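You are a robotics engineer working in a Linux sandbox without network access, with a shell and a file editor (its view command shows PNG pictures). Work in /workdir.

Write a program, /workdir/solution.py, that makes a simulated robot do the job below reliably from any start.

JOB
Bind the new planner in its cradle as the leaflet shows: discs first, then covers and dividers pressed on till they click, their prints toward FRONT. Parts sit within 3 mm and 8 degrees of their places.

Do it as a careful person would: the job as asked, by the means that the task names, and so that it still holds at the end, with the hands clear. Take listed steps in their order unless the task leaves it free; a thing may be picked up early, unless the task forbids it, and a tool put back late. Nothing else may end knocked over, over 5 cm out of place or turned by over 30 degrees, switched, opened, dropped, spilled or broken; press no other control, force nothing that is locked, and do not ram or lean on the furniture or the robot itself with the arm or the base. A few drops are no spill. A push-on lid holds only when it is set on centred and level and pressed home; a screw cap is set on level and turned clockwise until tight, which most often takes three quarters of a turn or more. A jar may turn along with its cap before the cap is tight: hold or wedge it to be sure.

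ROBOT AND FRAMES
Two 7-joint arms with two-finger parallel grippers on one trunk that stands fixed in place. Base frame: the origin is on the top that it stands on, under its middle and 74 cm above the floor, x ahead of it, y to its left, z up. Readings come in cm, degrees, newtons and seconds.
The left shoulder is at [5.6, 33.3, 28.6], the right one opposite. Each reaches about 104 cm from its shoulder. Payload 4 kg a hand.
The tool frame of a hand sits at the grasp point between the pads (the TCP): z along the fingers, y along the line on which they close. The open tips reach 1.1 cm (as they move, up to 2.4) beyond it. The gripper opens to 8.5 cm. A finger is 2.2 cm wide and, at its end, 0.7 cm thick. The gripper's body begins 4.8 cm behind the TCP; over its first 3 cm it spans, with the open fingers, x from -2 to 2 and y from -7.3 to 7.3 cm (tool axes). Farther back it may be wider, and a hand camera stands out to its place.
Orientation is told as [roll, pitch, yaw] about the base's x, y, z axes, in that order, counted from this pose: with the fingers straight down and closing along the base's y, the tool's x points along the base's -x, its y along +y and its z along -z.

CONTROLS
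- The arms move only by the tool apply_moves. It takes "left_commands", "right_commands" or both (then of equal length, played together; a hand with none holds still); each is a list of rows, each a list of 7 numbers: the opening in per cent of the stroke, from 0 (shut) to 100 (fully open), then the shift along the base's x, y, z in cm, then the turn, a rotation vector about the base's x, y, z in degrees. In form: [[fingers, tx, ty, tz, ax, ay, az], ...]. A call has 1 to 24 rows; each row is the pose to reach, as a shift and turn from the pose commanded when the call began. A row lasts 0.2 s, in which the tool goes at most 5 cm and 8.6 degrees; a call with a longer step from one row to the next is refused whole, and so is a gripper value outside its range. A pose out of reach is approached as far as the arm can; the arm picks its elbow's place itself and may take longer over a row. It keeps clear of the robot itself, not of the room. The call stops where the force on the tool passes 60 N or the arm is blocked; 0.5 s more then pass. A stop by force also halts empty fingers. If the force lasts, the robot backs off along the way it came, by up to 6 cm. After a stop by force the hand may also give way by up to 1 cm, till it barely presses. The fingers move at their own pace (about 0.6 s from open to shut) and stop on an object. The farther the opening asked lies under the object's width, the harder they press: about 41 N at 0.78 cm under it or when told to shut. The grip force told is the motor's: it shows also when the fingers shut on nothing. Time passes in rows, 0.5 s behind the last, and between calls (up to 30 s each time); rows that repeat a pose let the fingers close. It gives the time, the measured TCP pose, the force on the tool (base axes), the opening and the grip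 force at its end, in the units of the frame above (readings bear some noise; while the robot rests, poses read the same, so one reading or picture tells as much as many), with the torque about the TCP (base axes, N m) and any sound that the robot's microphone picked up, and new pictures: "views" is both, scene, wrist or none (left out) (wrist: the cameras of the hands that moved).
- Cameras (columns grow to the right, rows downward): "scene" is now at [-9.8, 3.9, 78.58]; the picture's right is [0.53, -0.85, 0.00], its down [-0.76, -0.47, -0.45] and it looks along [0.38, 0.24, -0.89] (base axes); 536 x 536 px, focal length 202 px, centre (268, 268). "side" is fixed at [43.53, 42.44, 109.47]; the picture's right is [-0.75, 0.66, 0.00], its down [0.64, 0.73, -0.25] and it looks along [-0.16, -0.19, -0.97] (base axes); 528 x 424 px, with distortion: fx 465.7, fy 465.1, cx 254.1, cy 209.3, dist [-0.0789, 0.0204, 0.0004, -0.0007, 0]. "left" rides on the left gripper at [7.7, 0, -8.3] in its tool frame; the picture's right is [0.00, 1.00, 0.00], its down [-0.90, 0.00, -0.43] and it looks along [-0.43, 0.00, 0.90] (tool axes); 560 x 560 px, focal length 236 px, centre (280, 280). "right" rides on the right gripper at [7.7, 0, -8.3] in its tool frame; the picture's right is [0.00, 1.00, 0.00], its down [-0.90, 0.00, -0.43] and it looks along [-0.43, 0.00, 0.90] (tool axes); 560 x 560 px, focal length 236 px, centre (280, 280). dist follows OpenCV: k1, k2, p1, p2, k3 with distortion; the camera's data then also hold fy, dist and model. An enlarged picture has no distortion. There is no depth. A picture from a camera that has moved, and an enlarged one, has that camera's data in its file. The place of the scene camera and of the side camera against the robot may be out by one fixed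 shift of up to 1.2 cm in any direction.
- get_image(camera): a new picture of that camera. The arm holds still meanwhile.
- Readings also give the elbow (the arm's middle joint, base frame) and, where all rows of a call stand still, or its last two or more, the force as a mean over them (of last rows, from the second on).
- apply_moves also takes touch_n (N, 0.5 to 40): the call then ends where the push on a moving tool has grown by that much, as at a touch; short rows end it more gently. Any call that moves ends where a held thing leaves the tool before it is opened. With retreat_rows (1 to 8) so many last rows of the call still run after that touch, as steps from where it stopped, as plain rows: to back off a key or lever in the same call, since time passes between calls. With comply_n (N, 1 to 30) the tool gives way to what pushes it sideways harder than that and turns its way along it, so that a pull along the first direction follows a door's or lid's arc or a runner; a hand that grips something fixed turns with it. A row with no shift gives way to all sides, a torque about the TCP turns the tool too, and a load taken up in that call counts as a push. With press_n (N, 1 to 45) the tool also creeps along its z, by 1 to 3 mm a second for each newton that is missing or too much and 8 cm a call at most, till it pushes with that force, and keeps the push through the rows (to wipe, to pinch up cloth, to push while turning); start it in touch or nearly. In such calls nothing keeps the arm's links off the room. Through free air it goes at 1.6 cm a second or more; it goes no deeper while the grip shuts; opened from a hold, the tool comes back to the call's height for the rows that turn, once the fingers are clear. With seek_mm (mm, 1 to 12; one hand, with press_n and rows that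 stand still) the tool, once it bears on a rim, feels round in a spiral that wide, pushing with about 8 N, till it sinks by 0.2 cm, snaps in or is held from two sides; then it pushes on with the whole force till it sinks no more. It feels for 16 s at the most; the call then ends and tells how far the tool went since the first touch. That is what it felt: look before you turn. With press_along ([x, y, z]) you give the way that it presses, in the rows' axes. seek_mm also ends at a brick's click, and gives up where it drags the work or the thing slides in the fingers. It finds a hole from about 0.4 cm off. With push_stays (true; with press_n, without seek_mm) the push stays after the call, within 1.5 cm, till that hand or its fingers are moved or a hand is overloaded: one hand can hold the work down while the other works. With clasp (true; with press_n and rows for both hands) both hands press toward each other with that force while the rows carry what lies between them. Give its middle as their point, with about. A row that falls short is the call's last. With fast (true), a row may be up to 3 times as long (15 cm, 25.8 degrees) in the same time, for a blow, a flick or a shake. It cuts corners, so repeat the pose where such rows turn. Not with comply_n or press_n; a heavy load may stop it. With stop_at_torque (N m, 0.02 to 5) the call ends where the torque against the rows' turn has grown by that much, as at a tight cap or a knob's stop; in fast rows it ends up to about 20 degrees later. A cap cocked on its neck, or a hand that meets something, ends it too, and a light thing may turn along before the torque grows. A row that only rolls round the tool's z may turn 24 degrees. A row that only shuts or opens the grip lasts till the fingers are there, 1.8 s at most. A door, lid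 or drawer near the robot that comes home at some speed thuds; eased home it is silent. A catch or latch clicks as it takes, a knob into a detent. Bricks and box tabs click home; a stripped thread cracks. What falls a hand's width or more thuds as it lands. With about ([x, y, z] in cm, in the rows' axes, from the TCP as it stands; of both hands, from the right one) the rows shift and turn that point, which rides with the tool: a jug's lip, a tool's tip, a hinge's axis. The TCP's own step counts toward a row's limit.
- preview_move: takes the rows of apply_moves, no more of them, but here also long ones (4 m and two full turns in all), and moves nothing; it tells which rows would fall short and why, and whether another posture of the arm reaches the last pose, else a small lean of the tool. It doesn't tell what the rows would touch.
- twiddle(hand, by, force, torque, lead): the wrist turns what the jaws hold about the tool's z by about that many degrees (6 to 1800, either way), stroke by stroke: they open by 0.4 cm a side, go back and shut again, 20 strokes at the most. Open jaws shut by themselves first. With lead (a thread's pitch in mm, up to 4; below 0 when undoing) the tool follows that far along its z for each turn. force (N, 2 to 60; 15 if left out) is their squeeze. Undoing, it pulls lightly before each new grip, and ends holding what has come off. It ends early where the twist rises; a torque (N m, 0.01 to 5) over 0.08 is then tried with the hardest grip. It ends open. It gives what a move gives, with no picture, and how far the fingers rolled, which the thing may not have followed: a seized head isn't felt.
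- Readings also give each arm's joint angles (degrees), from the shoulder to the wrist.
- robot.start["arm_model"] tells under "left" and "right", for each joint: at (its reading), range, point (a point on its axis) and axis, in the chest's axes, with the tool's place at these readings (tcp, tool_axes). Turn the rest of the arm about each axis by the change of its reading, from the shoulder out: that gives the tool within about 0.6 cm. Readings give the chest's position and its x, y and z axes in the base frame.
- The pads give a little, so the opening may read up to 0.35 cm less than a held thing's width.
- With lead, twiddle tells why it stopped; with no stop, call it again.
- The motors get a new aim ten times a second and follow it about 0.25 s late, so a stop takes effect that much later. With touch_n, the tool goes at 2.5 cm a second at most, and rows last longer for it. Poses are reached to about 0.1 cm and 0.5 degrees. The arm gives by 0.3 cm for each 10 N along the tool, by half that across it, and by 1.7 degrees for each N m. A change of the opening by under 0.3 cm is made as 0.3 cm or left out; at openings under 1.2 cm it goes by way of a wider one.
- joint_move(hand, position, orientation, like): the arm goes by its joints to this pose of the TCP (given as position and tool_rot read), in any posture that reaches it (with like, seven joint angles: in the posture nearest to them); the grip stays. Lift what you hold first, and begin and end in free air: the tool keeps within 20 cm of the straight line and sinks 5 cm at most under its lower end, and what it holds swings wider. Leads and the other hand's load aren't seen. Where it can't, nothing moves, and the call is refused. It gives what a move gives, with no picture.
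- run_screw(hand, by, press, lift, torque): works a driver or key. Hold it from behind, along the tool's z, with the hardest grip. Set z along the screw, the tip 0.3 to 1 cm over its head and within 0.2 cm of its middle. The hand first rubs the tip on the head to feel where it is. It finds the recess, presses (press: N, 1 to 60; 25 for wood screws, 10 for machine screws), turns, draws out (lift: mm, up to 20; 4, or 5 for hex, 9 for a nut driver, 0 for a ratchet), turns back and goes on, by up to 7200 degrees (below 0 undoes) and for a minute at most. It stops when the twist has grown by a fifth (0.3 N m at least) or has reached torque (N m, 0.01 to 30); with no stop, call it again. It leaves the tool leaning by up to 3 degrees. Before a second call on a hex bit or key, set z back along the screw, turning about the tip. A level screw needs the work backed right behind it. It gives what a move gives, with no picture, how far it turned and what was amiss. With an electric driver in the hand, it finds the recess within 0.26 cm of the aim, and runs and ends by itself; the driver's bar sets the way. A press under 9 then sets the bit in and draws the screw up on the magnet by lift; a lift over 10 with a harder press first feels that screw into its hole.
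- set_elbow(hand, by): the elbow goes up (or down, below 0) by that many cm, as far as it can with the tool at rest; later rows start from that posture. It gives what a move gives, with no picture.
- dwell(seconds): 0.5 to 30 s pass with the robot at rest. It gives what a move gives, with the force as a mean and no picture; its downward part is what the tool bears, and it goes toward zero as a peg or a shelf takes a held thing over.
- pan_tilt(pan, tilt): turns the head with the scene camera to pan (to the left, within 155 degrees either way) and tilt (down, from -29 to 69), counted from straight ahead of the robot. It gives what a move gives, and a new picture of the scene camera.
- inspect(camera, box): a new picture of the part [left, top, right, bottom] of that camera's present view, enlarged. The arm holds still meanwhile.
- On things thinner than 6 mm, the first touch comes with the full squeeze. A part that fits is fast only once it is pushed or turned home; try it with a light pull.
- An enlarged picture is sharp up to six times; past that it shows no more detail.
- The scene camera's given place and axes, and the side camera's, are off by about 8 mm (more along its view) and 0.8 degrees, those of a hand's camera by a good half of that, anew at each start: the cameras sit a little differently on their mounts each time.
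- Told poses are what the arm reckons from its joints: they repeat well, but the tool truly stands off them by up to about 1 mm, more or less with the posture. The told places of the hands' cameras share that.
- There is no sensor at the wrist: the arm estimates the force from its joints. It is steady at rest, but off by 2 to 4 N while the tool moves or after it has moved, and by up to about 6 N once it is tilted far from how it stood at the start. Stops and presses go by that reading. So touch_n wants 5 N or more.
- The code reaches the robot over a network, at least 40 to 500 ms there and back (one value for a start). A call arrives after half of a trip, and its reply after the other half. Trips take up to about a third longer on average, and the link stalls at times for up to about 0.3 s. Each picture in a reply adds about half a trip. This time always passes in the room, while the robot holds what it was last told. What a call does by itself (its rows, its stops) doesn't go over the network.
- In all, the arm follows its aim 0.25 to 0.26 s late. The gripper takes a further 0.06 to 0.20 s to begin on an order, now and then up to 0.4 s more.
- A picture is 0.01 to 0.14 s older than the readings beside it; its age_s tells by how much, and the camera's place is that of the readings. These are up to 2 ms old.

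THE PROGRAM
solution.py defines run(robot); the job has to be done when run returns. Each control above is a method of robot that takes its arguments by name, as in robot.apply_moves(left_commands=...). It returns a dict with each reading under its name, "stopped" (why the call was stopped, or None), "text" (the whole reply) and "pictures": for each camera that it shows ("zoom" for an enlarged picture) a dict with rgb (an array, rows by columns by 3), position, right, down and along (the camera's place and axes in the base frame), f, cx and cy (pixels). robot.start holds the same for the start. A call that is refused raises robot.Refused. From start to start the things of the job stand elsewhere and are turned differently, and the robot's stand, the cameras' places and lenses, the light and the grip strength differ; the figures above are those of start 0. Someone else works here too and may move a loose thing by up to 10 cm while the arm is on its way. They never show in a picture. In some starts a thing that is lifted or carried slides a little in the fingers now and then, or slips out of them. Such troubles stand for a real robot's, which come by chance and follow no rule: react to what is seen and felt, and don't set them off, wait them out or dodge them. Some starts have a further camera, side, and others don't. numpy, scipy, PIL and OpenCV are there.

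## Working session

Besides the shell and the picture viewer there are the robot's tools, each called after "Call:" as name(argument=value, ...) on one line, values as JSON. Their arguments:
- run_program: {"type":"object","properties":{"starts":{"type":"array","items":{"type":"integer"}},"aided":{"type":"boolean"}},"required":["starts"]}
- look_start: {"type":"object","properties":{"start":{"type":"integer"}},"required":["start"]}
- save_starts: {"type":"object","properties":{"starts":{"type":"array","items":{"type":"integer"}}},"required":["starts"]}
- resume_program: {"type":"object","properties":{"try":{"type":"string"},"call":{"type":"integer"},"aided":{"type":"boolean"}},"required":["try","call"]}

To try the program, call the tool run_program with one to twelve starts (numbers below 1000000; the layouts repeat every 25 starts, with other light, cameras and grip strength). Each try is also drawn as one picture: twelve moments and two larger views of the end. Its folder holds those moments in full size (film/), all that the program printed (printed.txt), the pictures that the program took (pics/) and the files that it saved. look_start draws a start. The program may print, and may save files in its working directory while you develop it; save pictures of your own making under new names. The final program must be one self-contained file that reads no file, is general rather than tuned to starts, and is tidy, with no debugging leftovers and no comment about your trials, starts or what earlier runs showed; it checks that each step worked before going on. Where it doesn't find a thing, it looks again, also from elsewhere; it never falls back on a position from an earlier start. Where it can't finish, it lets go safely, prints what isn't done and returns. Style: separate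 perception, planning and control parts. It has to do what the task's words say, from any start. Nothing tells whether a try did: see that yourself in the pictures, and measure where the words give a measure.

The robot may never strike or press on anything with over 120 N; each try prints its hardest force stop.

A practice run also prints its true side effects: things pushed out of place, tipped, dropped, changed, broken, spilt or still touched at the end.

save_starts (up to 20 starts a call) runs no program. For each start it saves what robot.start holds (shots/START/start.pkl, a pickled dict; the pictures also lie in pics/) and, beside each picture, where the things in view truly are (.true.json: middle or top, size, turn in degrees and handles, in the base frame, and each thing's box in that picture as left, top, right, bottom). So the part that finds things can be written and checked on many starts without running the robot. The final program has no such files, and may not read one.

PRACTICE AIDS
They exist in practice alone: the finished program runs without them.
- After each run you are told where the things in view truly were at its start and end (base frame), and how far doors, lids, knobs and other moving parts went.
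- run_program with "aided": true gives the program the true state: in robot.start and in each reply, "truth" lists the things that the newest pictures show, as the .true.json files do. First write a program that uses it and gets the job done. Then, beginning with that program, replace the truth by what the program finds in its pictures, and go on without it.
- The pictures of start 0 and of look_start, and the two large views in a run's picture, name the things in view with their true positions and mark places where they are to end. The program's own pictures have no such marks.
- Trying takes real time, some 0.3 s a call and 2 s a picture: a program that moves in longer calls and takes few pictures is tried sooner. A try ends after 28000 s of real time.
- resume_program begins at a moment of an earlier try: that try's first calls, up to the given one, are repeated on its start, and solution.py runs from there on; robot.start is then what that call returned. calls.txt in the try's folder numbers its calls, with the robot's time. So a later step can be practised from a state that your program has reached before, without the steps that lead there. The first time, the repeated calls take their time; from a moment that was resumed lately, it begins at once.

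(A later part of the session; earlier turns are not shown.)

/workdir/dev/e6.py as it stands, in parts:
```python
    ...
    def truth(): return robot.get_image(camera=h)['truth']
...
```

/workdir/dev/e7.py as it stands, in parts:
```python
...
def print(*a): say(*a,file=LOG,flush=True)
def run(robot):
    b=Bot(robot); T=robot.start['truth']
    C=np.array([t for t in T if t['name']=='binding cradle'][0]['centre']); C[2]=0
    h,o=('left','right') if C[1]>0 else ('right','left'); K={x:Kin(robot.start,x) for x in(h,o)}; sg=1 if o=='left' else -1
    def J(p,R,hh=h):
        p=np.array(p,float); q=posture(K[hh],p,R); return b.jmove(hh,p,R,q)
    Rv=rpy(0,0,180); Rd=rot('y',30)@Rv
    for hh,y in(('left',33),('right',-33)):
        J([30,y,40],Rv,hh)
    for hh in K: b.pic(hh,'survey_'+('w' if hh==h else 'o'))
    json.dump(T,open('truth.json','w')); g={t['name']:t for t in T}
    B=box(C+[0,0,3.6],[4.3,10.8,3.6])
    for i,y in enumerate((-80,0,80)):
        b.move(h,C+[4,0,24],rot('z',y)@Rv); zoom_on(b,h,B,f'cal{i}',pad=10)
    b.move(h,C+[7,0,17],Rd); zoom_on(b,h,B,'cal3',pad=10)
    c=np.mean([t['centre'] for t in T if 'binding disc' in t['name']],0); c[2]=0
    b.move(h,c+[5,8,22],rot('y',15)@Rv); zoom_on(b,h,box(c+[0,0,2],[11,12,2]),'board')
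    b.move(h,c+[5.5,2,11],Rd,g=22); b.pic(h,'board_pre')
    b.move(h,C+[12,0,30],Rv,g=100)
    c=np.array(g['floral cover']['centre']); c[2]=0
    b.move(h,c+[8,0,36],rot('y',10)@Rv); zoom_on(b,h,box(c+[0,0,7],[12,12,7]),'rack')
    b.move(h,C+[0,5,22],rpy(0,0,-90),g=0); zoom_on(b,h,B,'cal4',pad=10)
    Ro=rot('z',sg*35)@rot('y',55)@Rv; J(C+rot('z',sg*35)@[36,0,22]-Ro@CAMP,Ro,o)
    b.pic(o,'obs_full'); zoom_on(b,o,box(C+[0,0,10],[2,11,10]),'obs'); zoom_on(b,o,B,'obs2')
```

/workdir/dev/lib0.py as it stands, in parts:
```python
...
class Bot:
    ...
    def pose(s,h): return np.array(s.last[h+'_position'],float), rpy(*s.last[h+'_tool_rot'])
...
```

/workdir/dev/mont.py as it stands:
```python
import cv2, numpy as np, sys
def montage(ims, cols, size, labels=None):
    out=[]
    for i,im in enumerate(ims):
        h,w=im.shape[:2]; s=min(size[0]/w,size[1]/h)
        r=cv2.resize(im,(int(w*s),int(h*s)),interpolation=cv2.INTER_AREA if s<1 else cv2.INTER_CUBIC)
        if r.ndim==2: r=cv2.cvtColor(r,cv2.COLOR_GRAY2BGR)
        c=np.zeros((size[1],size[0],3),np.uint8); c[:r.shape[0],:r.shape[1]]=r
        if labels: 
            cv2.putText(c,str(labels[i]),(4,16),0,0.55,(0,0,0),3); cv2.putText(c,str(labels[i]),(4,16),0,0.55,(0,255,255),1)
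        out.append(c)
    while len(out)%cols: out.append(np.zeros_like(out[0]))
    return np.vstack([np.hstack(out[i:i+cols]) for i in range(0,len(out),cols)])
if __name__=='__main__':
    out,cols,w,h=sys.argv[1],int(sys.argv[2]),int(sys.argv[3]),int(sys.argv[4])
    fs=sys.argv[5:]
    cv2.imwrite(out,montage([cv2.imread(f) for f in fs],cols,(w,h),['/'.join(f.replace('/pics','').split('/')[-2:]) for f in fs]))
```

View /workdir/dev/m.png

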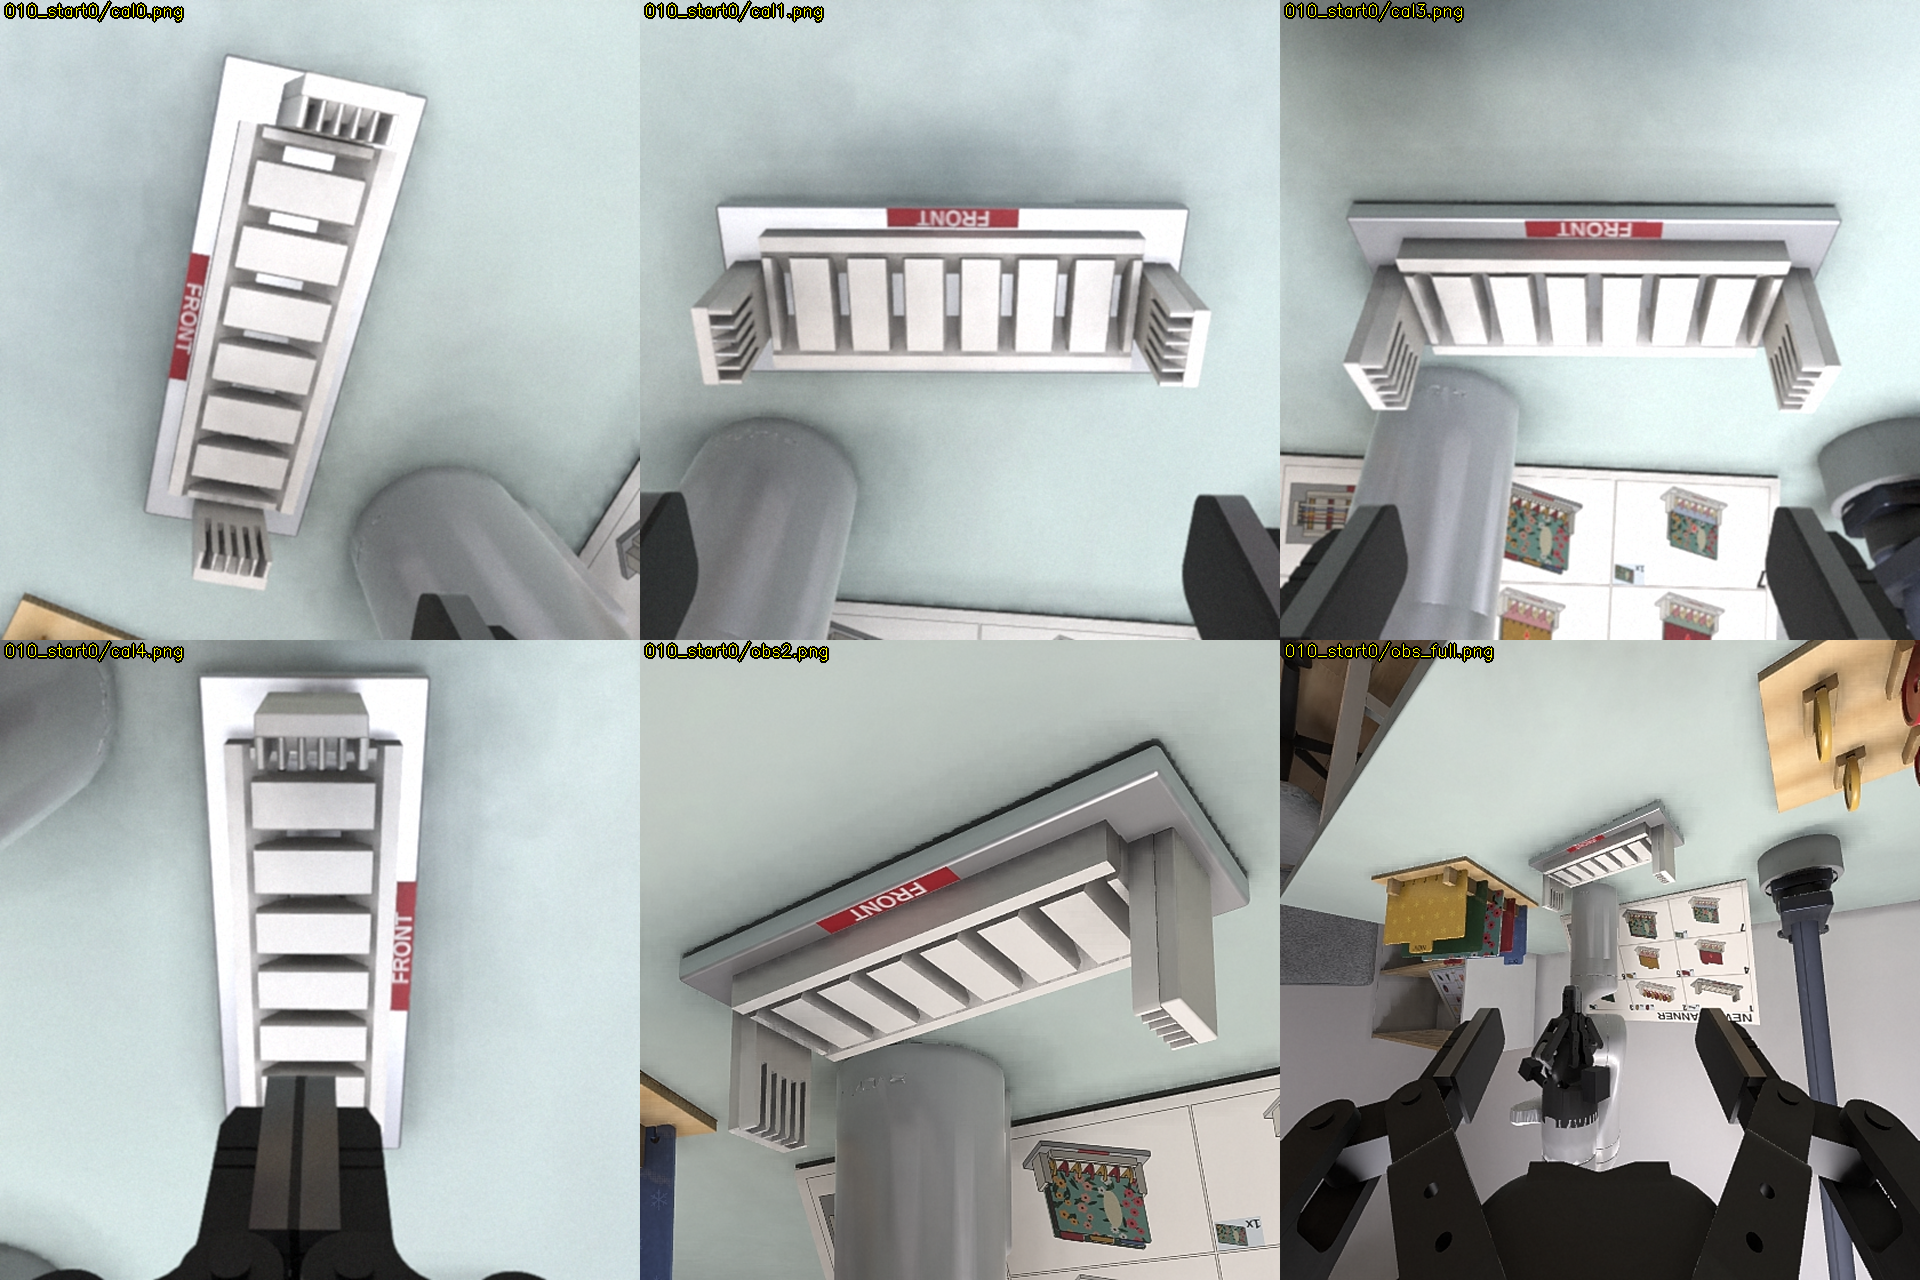

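```bash
cd /workdir && for s in 0 7 8 10; do echo == $s; grep -E "DEV|UNSEEN|left the tool" runs/008_start$s/log.txt | sed -E 's/^(left|right) -> (\[[^]]*\]).*gap ([0-9.]+) .*\] (the held thing left the tool).*/MOVE \2 gap \3 \4/' | cut -c1-150; done; cat dev/summ.py | head -30
```

```text
== 0
left -> [ 27.22 -14.33  13.47] [   0.  -30. -177.] at [27.21, -14.39, 13.61] [0.3, -29.8, -177.3] F [-1.1, -2.3, -1.5] T [0.29, -0.07, -0.31] gap 0.0 
   DEV red binding disc lift 54.5 [-0.1  0.  -8. ] 2.0 90 0.0
   DEV red binding disc over 56.9 [  7.5  -23.32  -7.55] -177.0 90 0.0
left -> [26.82 -5.33 13.47] [   0.  -30. -177.] at [26.75, -5.32, 13.44] [-0.1, -30.0, -176.9] F [-2.5, -1.4, 1.5] T [0.15, -0.48, -0.18] gap 0.0 32.7
   DEV red binding disc lift 119.7 [ 0.   0.1 -8. ] 3.0 90 0.0
   DEV red binding disc over 122.0 [ 0.    5.1  -7.15] 0.0 90 0.0
   DEV december divider in 162.3 [ 0.04 -0.1  -0.55] 90.0 1 0.23
   DEV november divider high 181.6 [-0.1  0.  -0.7] 90.0 0 0.23
   DEV november divider over 182.8 [-0.1  0.1 -0.6] 90.0 0 0.23
   DEV november divider in 184.3 [-0.1  0.1 -0.6] 90.0 1 0.23
   DEV october divider lift 204.9 [  0.   0. -15.] 73.0 2 0.0
   DEV october divider way 207.1 [ -8.84  18.5  -14.95] 73.0 2 0.0
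   DEV october divider high 212.5 [ -5.84  33.5  -14.95] 73.0 2 0.0
   DEV october divider over 213.7 [-5.84 33.5  -7.15] 73.0 2 0.0
== 7
   DEV october divider high 223.0 [-0.04 -0.2  -0.25] 89.0 2 0.24
   DEV floral cover in 248.9 [0.13 0.   1.1 ] 90.0 0 0.24
== 8
left -> [18.89  6.02 13.47] [   0.  -30. -167.] at [18.92, 6.03, 13.5] [0.0, -29.9, -167.2] F [0.0, -0.4, 0.6] T [0.23, -0.05, 0.02] gap 0.0 34.1 q [3
   DEV gold binding disc lift 109.3 [-0.1  0.  -8. ] 12.0 90 0.0
   DEV gold binding disc over 111.7 [ 0.    5.06 -7.15] 0.0 90 0.0
   DEV december divider lift 168.3 [ 0.2  0.2 -0.7] 70.0 4 0.24
   DEV december divider way 170.4 [ 0.04  0.4  -0.65] 90.0 4 0.24
   DEV december divider high 172.8 [ 0.04  0.3  -0.65] 90.0 4 0.24
   DEV december divider over 174.1 [ 0.04  0.3  -0.65] 90.0 4 0.24
   DEV december divider in 175.6 [0.14 0.3  0.45] 90.0 5 0.24
   DEV december divider rel 179.2 [-0.16  0.1   1.75] 89.0 6 0.0
   DEV october divider lift 215.1 [-0.1 -0.2 -0.3] 70.0 2 0.24
   DEV october divider way 217.1 [ 0.06 -0.2  -0.25] 90.0 2 0.24
   DEV october divider high 219.1 [-0.04 -0.2  -0.25] 90.0 2 0.24
== 10
   DEV gold binding disc in 45.8 [ 0.   -0.02 -0.3 ] 1.0 90 0.48
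   DEV red binding disc over 83.0 [ 0.1  -0.08 -0.65] -13.0 91 0.52
right -> [ 19.32 -29.46  13.02] [  0. -30. 180.] at [18.79, -44.37, 13.17] [0.4, -30.3, -174.9] F [-0.1, -0.5, -2.2] T [0.14, 0.25, 0.05] gap 0.0 24.4
   DEV gold binding disc over 123.1 [ 0.1   5.06 -7.15] 0.0 90 0.0
import pickle, json, glob, sys
import numpy as np
for s in range(25):
    d=pickle.load(open(f'shots/{s}/start.pkl','rb'))
    t=[]
    for f in glob.glob(f'shots/{s}/pics/*.true.json'):
        for x in json.load(open(f))['things']:
            if not any(y['centre']==x['centre'] for y in t): t.append(x)
    g={x['name']:x for x in t}
    def loc(x,b):
        a=np.radians(b['yaw']); p=np.array(x['centre'][:2])-b['centre'][:2]
        return (round(float(p@[np.cos(a),np.sin(a)])),round(float(p@[-np.sin(a),np.cos(a)])))
    print(s, 'L',d['left_position'],d['left_tool_rot'],'R',d['right_position'],d['right_tool_rot'],'head',d.get('head pan, tilt'), 'f',[(v['f']) for k,v in d['pictures'].items()], d['pictures']['scene']['position'])
    print('   ',[(k,g[k]['centre'][:2],g[k]['yaw']) for k in g if 'disc' not in k[-4:] and 'divider' not in k and 'cover' not in k[-5:]], d['arm_model']['left']['point'][0], ''.join(x['name'][0] for x in sorted([x for x in t if 'binding disc' in x['name']],key=lambda x:loc(x,g['disc board']))), ''.join(x['name'][0] for x in sorted([x for x in t if x['size'][1]<0.5],key=lambda x:x['centre'][0])), set(x['yaw'] for x in t if x['size'][1]<0.5))
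```

```bash
cd /workdir && python3 dev/mont.py dev/m.png 4 480 480 runs/010_start{0,1,13,16}/board.png runs/010_start{0,1,13,16}/rack.png runs/010_start{0,1,13,16}/board_pre.png
```

```text
(no output)
```

View /workdir/dev/m.png

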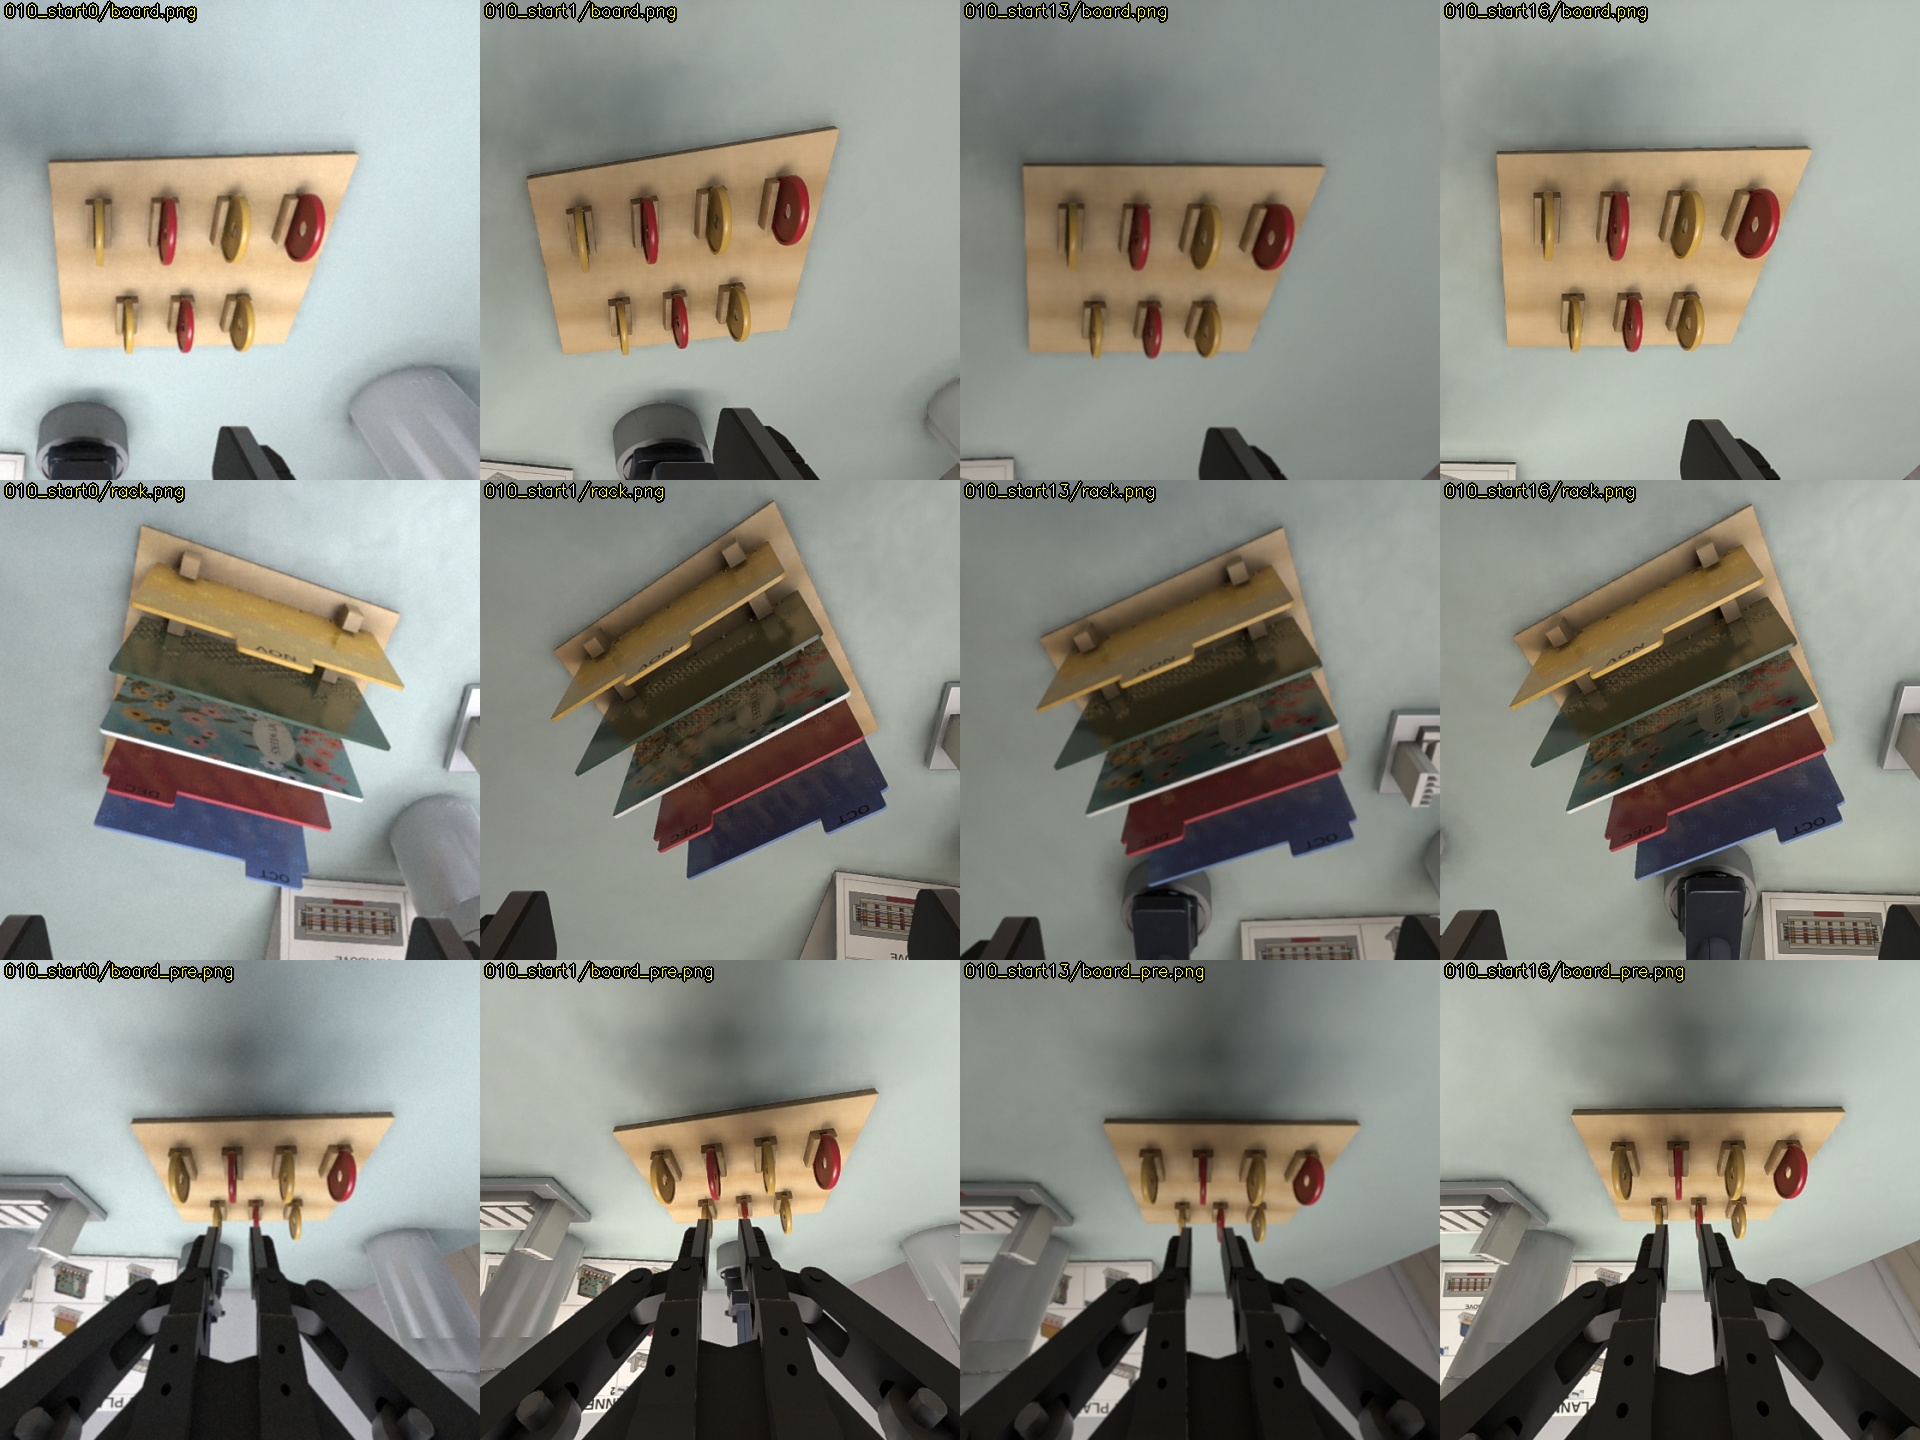

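```bash
mkdir -p /workdir/src && cd /workdir && cat > src/a_head.py <<'EOF'
"""Binds a disc planner in its cradle: seven discs, then two covers and three dividers.

The arm nearest to the cradle does the work. The other hand's camera watches each sheet go in.
Lengths are in cm, angles in degrees. Every fixture and sheet has its own frame: x toward its
front, y along its length, z up from its foot.
"""
import cv2
import numpy as np
from scipy.spatial.transform import Rotation


# ======================================================================================
# Geometry
# ======================================================================================

X, Y, Z = np.eye(3)


def turn(vector):
    """Rotation matrix of a rotation vector."""
    return Rotation.from_rotvec(np.asarray(vector, float), degrees=True).as_matrix()


def turn_vector(matrix):
    return Rotation.from_matrix(matrix).as_rotvec(degrees=True)


def length(vectors):
    return np.linalg.norm(vectors, axis=-1)


def unit(vectors):
    return vectors / np.maximum(length(vectors), 1e-9)[..., None]


class Pose:
    """A rigid placement: axes R (as columns) at the point p."""

    def __init__(self, p=(0, 0, 0), R=np.eye(3)):
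        self.p, self.R = np.array(p, float), np.array(R, float)

    def __call__(self, points):
        return np.asarray(points, float) @ self.R.T + self.p

    def __matmul__(self, other):
        return Pose(self(other.p), self.R @ other.R)

    def __add__(self, shift):
        return Pose(self.p + shift, self.R)

    @property
    def inverse(self):
        return Pose(-self.p @ self.R, self.R.T)

    @property
    def heading(self):
        return np.degrees(np.arctan2(self.R[1, 0], self.R[0, 0]))


def on_table(x, y, heading):
    return Pose((x, y, 0), turn(heading * Z))


def nudge(six):
    """The pose of a shift and a rotation vector."""
    return Pose(six[:3], turn(six[3:]))


EOF
cat > dev/eng.py <<'EOF'
exec(open('/workdir/src/a_head.py').read())
import pickle, json, glob, sys, time
sys.path.insert(0,'/workdir/dev')
from mont import montage
def load(f): return pickle.load(open(f,'rb'))
def loop(points):
    points=np.array(points,float); return list(zip(points,np.roll(points,-1,0)))
def rectangle(x0,x1,y0,y1,z): return loop([(x0,y0,z),(x1,y0,z),(x1,y1,z),(x0,y1,z)])
class View:
    def __init__(s,picture,mount=Pose()):
        s.rgb=picture['rgb'].astype(np.float32)
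        axes=np.array([picture['right'],picture['down'],picture['along']],float).T
        s.told=Pose(picture['position'],Rotation.from_matrix(axes).as_matrix())
        s.f=picture['f']; s.centre=np.array([picture['cx'],picture['cy']])-.5
        s.pose=s.told@mount
    def project(s,points,pose=None):
        q=(pose or s.pose).inverse(points)
        return s.centre+s.f*q[...,:2]/np.maximum(q[...,2:],.1)
    def sample(s,px,image=None):
        image=s.rgb if image is None else image
        flat=px.reshape(-1,px.shape[-2],2).astype(np.float32)
        out=cv2.remap(image,flat[...,0],flat[...,1],cv2.INTER_LINEAR,borderMode=cv2.BORDER_REPLICATE)
        return out.reshape(px.shape[:-1]+image.shape[2:])
    def shows(s,points):
        q=s.pose.inverse(points); px=s.project(points)
        return (q[...,2]>2)&(q[...,1]<.06*q[...,2])&np.all((px>3)&(px<np.array(s.rgb.shape[1::-1])-4),-1)
def hidden(eye,points,boxes):
    boxes=np.array(boxes,float).reshape(-1,3,2); d=eye-points; d=np.where(abs(d)<1e-6,1e-6,d)
    t=(boxes[None]+[.02,-.02]-points[:,None,:,None])/d[:,None,:,None]
    enter=t.min(-1).max(-1); leave=t.max(-1).min(-1)
    return ((leave>enter)&(leave>0)&(enter<1)).any(1)
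def find_edges(view,ends,reach):
    mid=ends.mean(1); along=ends[:,1]-ends[:,0]; normal=unit(along)@[[0,1],[-1,0]]
    steps=np.arange(-reach-2,reach+2.01,.5)
    px=mid[:,None,None]+np.linspace(-.4,.4,9)[None,:,None,None]*along[:,None,None]+steps[None,None,:,None]*normal[:,None,None]
    prof=view.sample(px).mean(1)
    slope=length(prof[:,4:]+prof[:,3:-1]-prof[:,1:-3]-prof[:,:-4])/3; steps=steps[2:-2]
    peak=np.zeros_like(slope,bool); peak[:,1:-1]=(slope[:,1:-1]>=slope[:,2:])&(slope[:,1:-1]>slope[:,:-2])
    merit=np.sqrt(slope)*peak*np.exp(-(steps/reach)**2)
    k=np.clip(merit.argmax(1),1,len(steps)-2); i=np.arange(len(k))
    a,b,c=slope[i,k-1],slope[i,k],slope[i,k+1]
    off=steps[k]+.25*np.clip((c-a)/np.maximum(2*b-a-c,1e-6),-1,1)
    return mid+off[:,None]*normal,normal,b*peak[i,k]
def fit_edges(views,sketch,spread,reaches,start=None):
    spread=np.array(spread,float); x=np.zeros(len(spread)) if start is None else np.array(start,float)
    for reach in reaches:
        marks,normals,strength=map(np.concatenate,zip(*[find_edges(v,e,reach) for v,e in zip(views,sketch(x))]))
        miss=lambda x:((np.concatenate(sketch(x)).mean(1)-marks)*normals).sum(1)
        r=miss(x); J=np.stack([(miss(x+d)-r)*1e3 for d in np.diag(spread*1e-3)],1)
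        trust=np.clip((strength-1)/4,0,1); step=np.zeros(len(x))
        for scale in (reach,reach/2,reach/4,reach/5,reach/6,reach/6):
            w=trust/(1+((r+J@step)/scale)**2)**2
            H=J.T@(J*w[:,None])+np.eye(len(x))
            step=-np.linalg.solve(H,J.T@(w*r)+x/spread)
        x=x+step*spread
    r=miss(x)
    fit_edges.last=dict(r=r,trust=trust,marks=marks,normals=normals,sd=np.sqrt(np.diag(np.linalg.inv(H)))*spread)
    return x,np.mean((abs(r)<1)&(trust>.2))
def draw(view,ends,r=None,k=2):
    im=cv2.resize(view.rgb[...,::-1].astype(np.uint8),None,fx=k,fy=k,interpolation=cv2.INTER_CUBIC)
    for i,e in enumerate(ends):
        m=e.mean(0); e=m+(e-m)*.6
        a,b=[tuple(np.round(((p+.5)*k-.5)*16).astype(int)) for p in e]
        cv2.line(im,a,b,(0,200,0) if r is None or abs(r[i])<.7 else (0,0,255),1,cv2.LINE_AA,4)
    return im
EOF
cat > dev/t1.py <<'EOF'
exec(open('/workdir/dev/eng.py').read())
D=dict(px=4.25,py=10.75,pz=1.2,rx=3.2,ry=8.5,rz=2.7,bx=2.25,by=.835,bz=2.72,qx=1.67,qy0=8.56,qy1=10.15,qz=7.2,l0=3.25,l1=4.15,ly=3.0,lz=1.22)
def model(d):
    g=type('g',(),d); E=[];N=[]
    def add(n,es):
        for i,e in enumerate(es): E.append(e);N.append(n+str(i))
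    add('plate',rectangle(-g.px,g.px,-g.py,g.py,g.pz))
    add('label',rectangle(g.l0,g.l1,-g.ly,g.ly,g.lz))
    add('rail',[((s*g.rx,-g.ry,g.rz),(s*g.rx,g.ry,g.rz)) for s in(-1,1)])
    B=[(-g.px,g.px,-g.py,g.py,0,g.pz),(-g.rx,g.rx,-g.ry,g.ry,0,g.rz-.05)]
    for k in range(6):
        y=(k-2.5)*2.54; add('block',rectangle(-g.bx,g.bx,y-g.by,y+g.by,g.bz))
    for s in(-1,1):
        y0,y1=sorted((s*g.qy0,s*g.qy1)); B.append((-g.qx,g.qx,y0,y1,0,g.qz))
        add('post',[((-g.qx,s*g.qy1,g.qz),(g.qx,s*g.qy1,g.qz))]+[((t*g.qx,y0,g.qz),(t*g.qx,y1,g.qz)) for t in(-1,1)])
        add('vert',[((t*g.qx,s*y,3),(t*g.qx,s*y,g.qz)) for t in(-1,1) for y in(g.qy0,g.qy1)])
    return np.array(E,float),N,B
E0,N,B=model(D); cnt=np.maximum(1,np.round(length(E0[:,1]-E0[:,0])/1.3)).astype(int)
idx=np.repeat(np.arange(len(E0)),cnt); fr=np.concatenate([[(i/n,(i+1)/n) for i in range(n)] for n in cnt])
def pieces(d):
    E=model(d)[0][idx]; return E[:,:1]+fr[...,None]*(E[:,1:]-E[:,:1])
P0=pieces(D); names=np.array(N)[idx]
free=[k for k in D] if len(sys.argv)>1 else []
allr=[]
for s in (0,1,6,8,13,16):
    T=json.load(open(f'runs/010_start{s}/truth.json')); C=on_table(*T[0]['centre'][:2],0); assert T[0]['name']=='binding cradle'
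    V=[View(load(f'runs/010_start{s}/cal{i}.pkl')) for i in range(5)]
    vis=[v.shows(C(P0)).all(1)&~hidden(C.inverse(v.pose.p),P0[:,0]*.8+.2*P0[:,1],B)&~hidden(C.inverse(v.pose.p),P0[:,0]*.2+.8*P0[:,1],B) for v in V]
    def sk(x):
        P=(C@on_table(*x[:3]))(pieces({**D,**{k:D[k]+x[9+i] for i,k in enumerate(free)}}) if len(x)>9 else P0); m=nudge(x[3:9])
        return [v.project(P[m_],v.told@m) for v,m_ in zip(V,vis)]
    t=time.time()
    sp=[1,1,2,.4,.4,.4,.6,.6,.6]
    x,q=fit_edges(V,sk,sp,(16,12,8,5,3,3))
    if free: x,q=fit_edges(V,sk,sp+[.1]*len(free),(3,3,3),np.r_[x,np.zeros(len(free))])
    L=fit_edges.last
    print(s,np.round(x[:9],3),round(q,2),'rms',np.median(abs(L['r'])).round(2),round(time.time()-t,2)); 
    if free: print('   ',{k:round(float(D[k]+x[9+i]),2) for i,k in enumerate(free)})
    if s==0:
        print(L['sd'].round(3)); rs=np.split(L['r'],np.cumsum([m.sum() for m in vis])[:-1])
        cv2.imwrite('dev/m.png',montage([draw(v,e,r) for v,e,r in list(zip(V,sk(x),rs))[1:]],2,(900,900)))
EOF
python3 dev/t1.py; python3 dev/t1.py free
```

```text
0 [ 0.025 -0.003  0.134  0.233 -0.27  -0.213 -0.641  0.318 -0.383] 0.8 rms 0.39 0.06
[0.005 0.006 0.087 0.043 0.04  0.016 0.074 0.079 0.082]
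1 [ 0.088 -0.115  0.302 -0.284  0.383 -0.117  0.033  0.117  0.161] 0.86 rms 0.31 0.06
6 [-0.133 -0.002  0.022 -0.345  0.082 -1.264  0.199  0.266  0.054] 0.83 rms 0.4 0.05
8 [-0.032  0.005  0.022  0.213  0.164 -1.19  -0.141  0.115 -0.051] 0.85 rms 0.32 0.05
13 [ 0.013  0.088  0.213 -0.62  -0.157 -0.389  0.209  0.621 -0.214] 0.8 rms 0.39 0.05
16 [ 0.007  0.04   0.023 -0.139  0.075  0.473 -0.107 -0.001  0.634] 0.84 rms 0.38 0.05
0 [ 0.035 -0.007  0.276  0.192 -0.218 -0.105 -0.506  0.41  -0.487] 0.88 rms 0.25 0.11
    {'px': 4.12, 'py': 10.67, 'pz': 1.12, 'rx': 3.19, 'ry': 8.5, 'rz': 2.69, 'bx': 2.25, 'by': 0.85, 'bz': 2.72, 'qx': 1.67, 'qy0': 8.53, 'qy1': 10.09, 'qz': 7.23, 'l0': 3.29, 'l1': 4.16, 'ly': 2.97, 'lz': 1.24}
[0.006 0.006 0.08  0.038 0.066 0.032 0.108 0.069 0.078 0.008 0.025 0.035
 0.008 0.1   0.034 0.008 0.005 0.032 0.013 0.016 0.016 0.043 0.018 0.016
 0.019 0.047]
1 [ 0.087 -0.111  0.275 -0.288  0.437 -0.094  0.124  0.113  0.203] 0.94 rms 0.12 0.1
    {'px': 4.11, 'py': 10.74, 'pz': 1.16, 'rx': 3.2, 'ry': 8.5, 'rz': 2.72, 'bx': 2.25, 'by': 0.84, 'bz': 2.76, 'qx': 1.68, 'qy0': 8.54, 'qy1': 10.12, 'qz': 7.23, 'l0': 3.29, 'l1': 4.17, 'ly': 2.99, 'lz': 1.31}
6 [-0.124  0.     0.101 -0.333  0.144 -1.151  0.344  0.243  0.006] 0.92 rms 0.21 0.09
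    {'px': 4.11, 'py': 10.72, 'pz': 1.15, 'rx': 3.19, 'ry': 8.5, 'rz': 2.7, 'bx': 2.25, 'by': 0.85, 'bz': 2.71, 'qx': 1.66, 'qy0': 8.52, 'qy1': 10.1, 'qz': 7.22, 'l0': 3.29, 'l1': 4.15, 'ly': 2.97, 'lz': 1.31}
8 [-2.900e-02  1.000e-02 -1.000e-03  2.140e-01  1.880e-01 -1.055e+00
 -3.700e-02  9.900e-02 -5.000e-03] 0.9 rms 0.14 0.1
    {'px': 4.11, 'py': 10.67, 'pz': 1.09, 'rx': 3.2, 'ry': 8.5, 'rz': 2.65, 'bx': 2.25, 'by': 0.84, 'bz': 2.69, 'qx': 1.67, 'qy0': 8.53, 'qy1': 10.1, 'qz': 7.17, 'l0': 3.29, 'l1': 4.16, 'ly': 2.98, 'lz': 1.27}
13 [ 0.019  0.09   0.258 -0.636 -0.09  -0.305  0.361  0.65  -0.233] 0.88 rms 0.17 0.1
    {'px': 4.11, 'py': 10.65, 'pz': 1.12, 'rx': 3.2, 'ry': 8.5, 'rz': 2.69, 'bx': 2.25, 'by': 0.85, 'bz': 2.72, 'qx': 1.67, 'qy0': 8.54, 'qy1': 10.1, 'qz': 7.22, 'l0': 3.29, 'l1': 4.15, 'ly': 2.98, 'lz': 1.24}
16 [-0.001  0.04  -0.057 -0.081  0.144  0.506  0.004 -0.147  0.713] 0.89 rms 0.14 0.1
    {'px': 4.12, 'py': 10.74, 'pz': 1.17, 'rx': 3.21, 'ry': 8.5, 'rz': 2.72, 'bx': 2.25, 'by': 0.84, 'bz': 2.77, 'qx': 1.67, 'qy0': 8.55, 'qy1': 10.13, 'qz': 7.22, 'l0': 3.29, 'l1': 4.16, 'ly': 2.99, 'lz': 1.31}
```

View /workdir/dev/m.png

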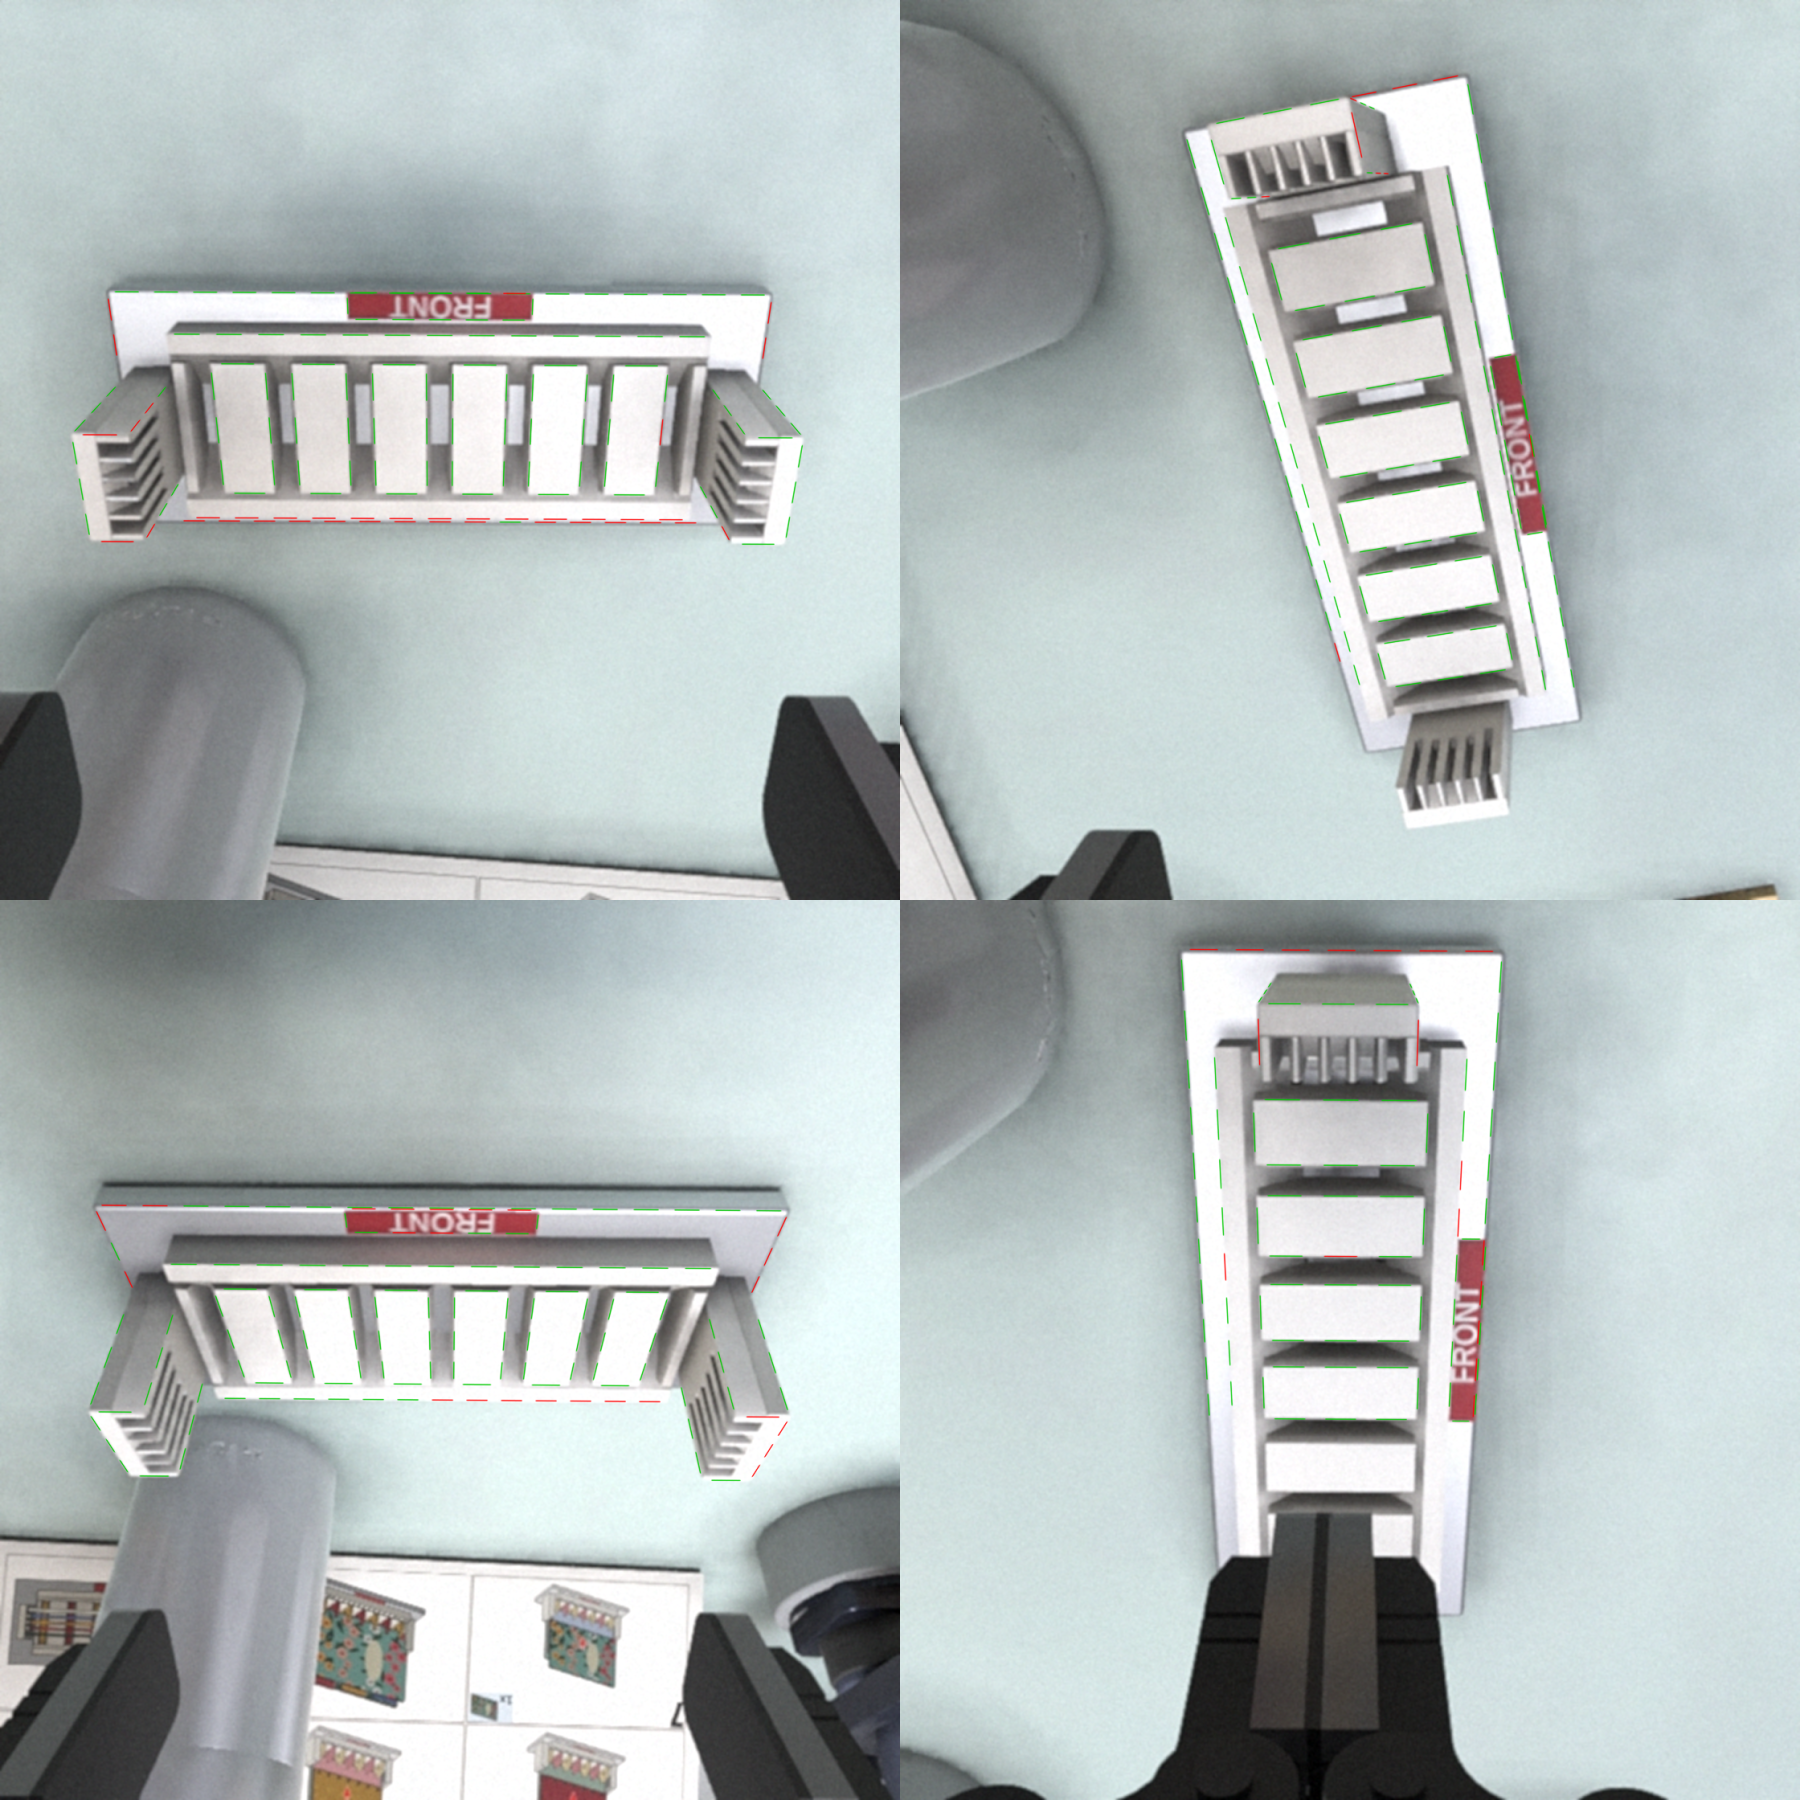

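```bash
cd /workdir && python3 dev/mont.py dev/m.png 4 480 480 runs/007_start9/s{0,1,2,3,4}_a.png runs/007_start9/s{0,2,4}_own.png runs/007_start9/s{1,3,4}_c.png runs/007_start9/s1_pre.png; grep -n "own" dev/e5.py
```

```text
22:        b.pic(h,f's{i}_own'); snap(f's{i}_a')
```

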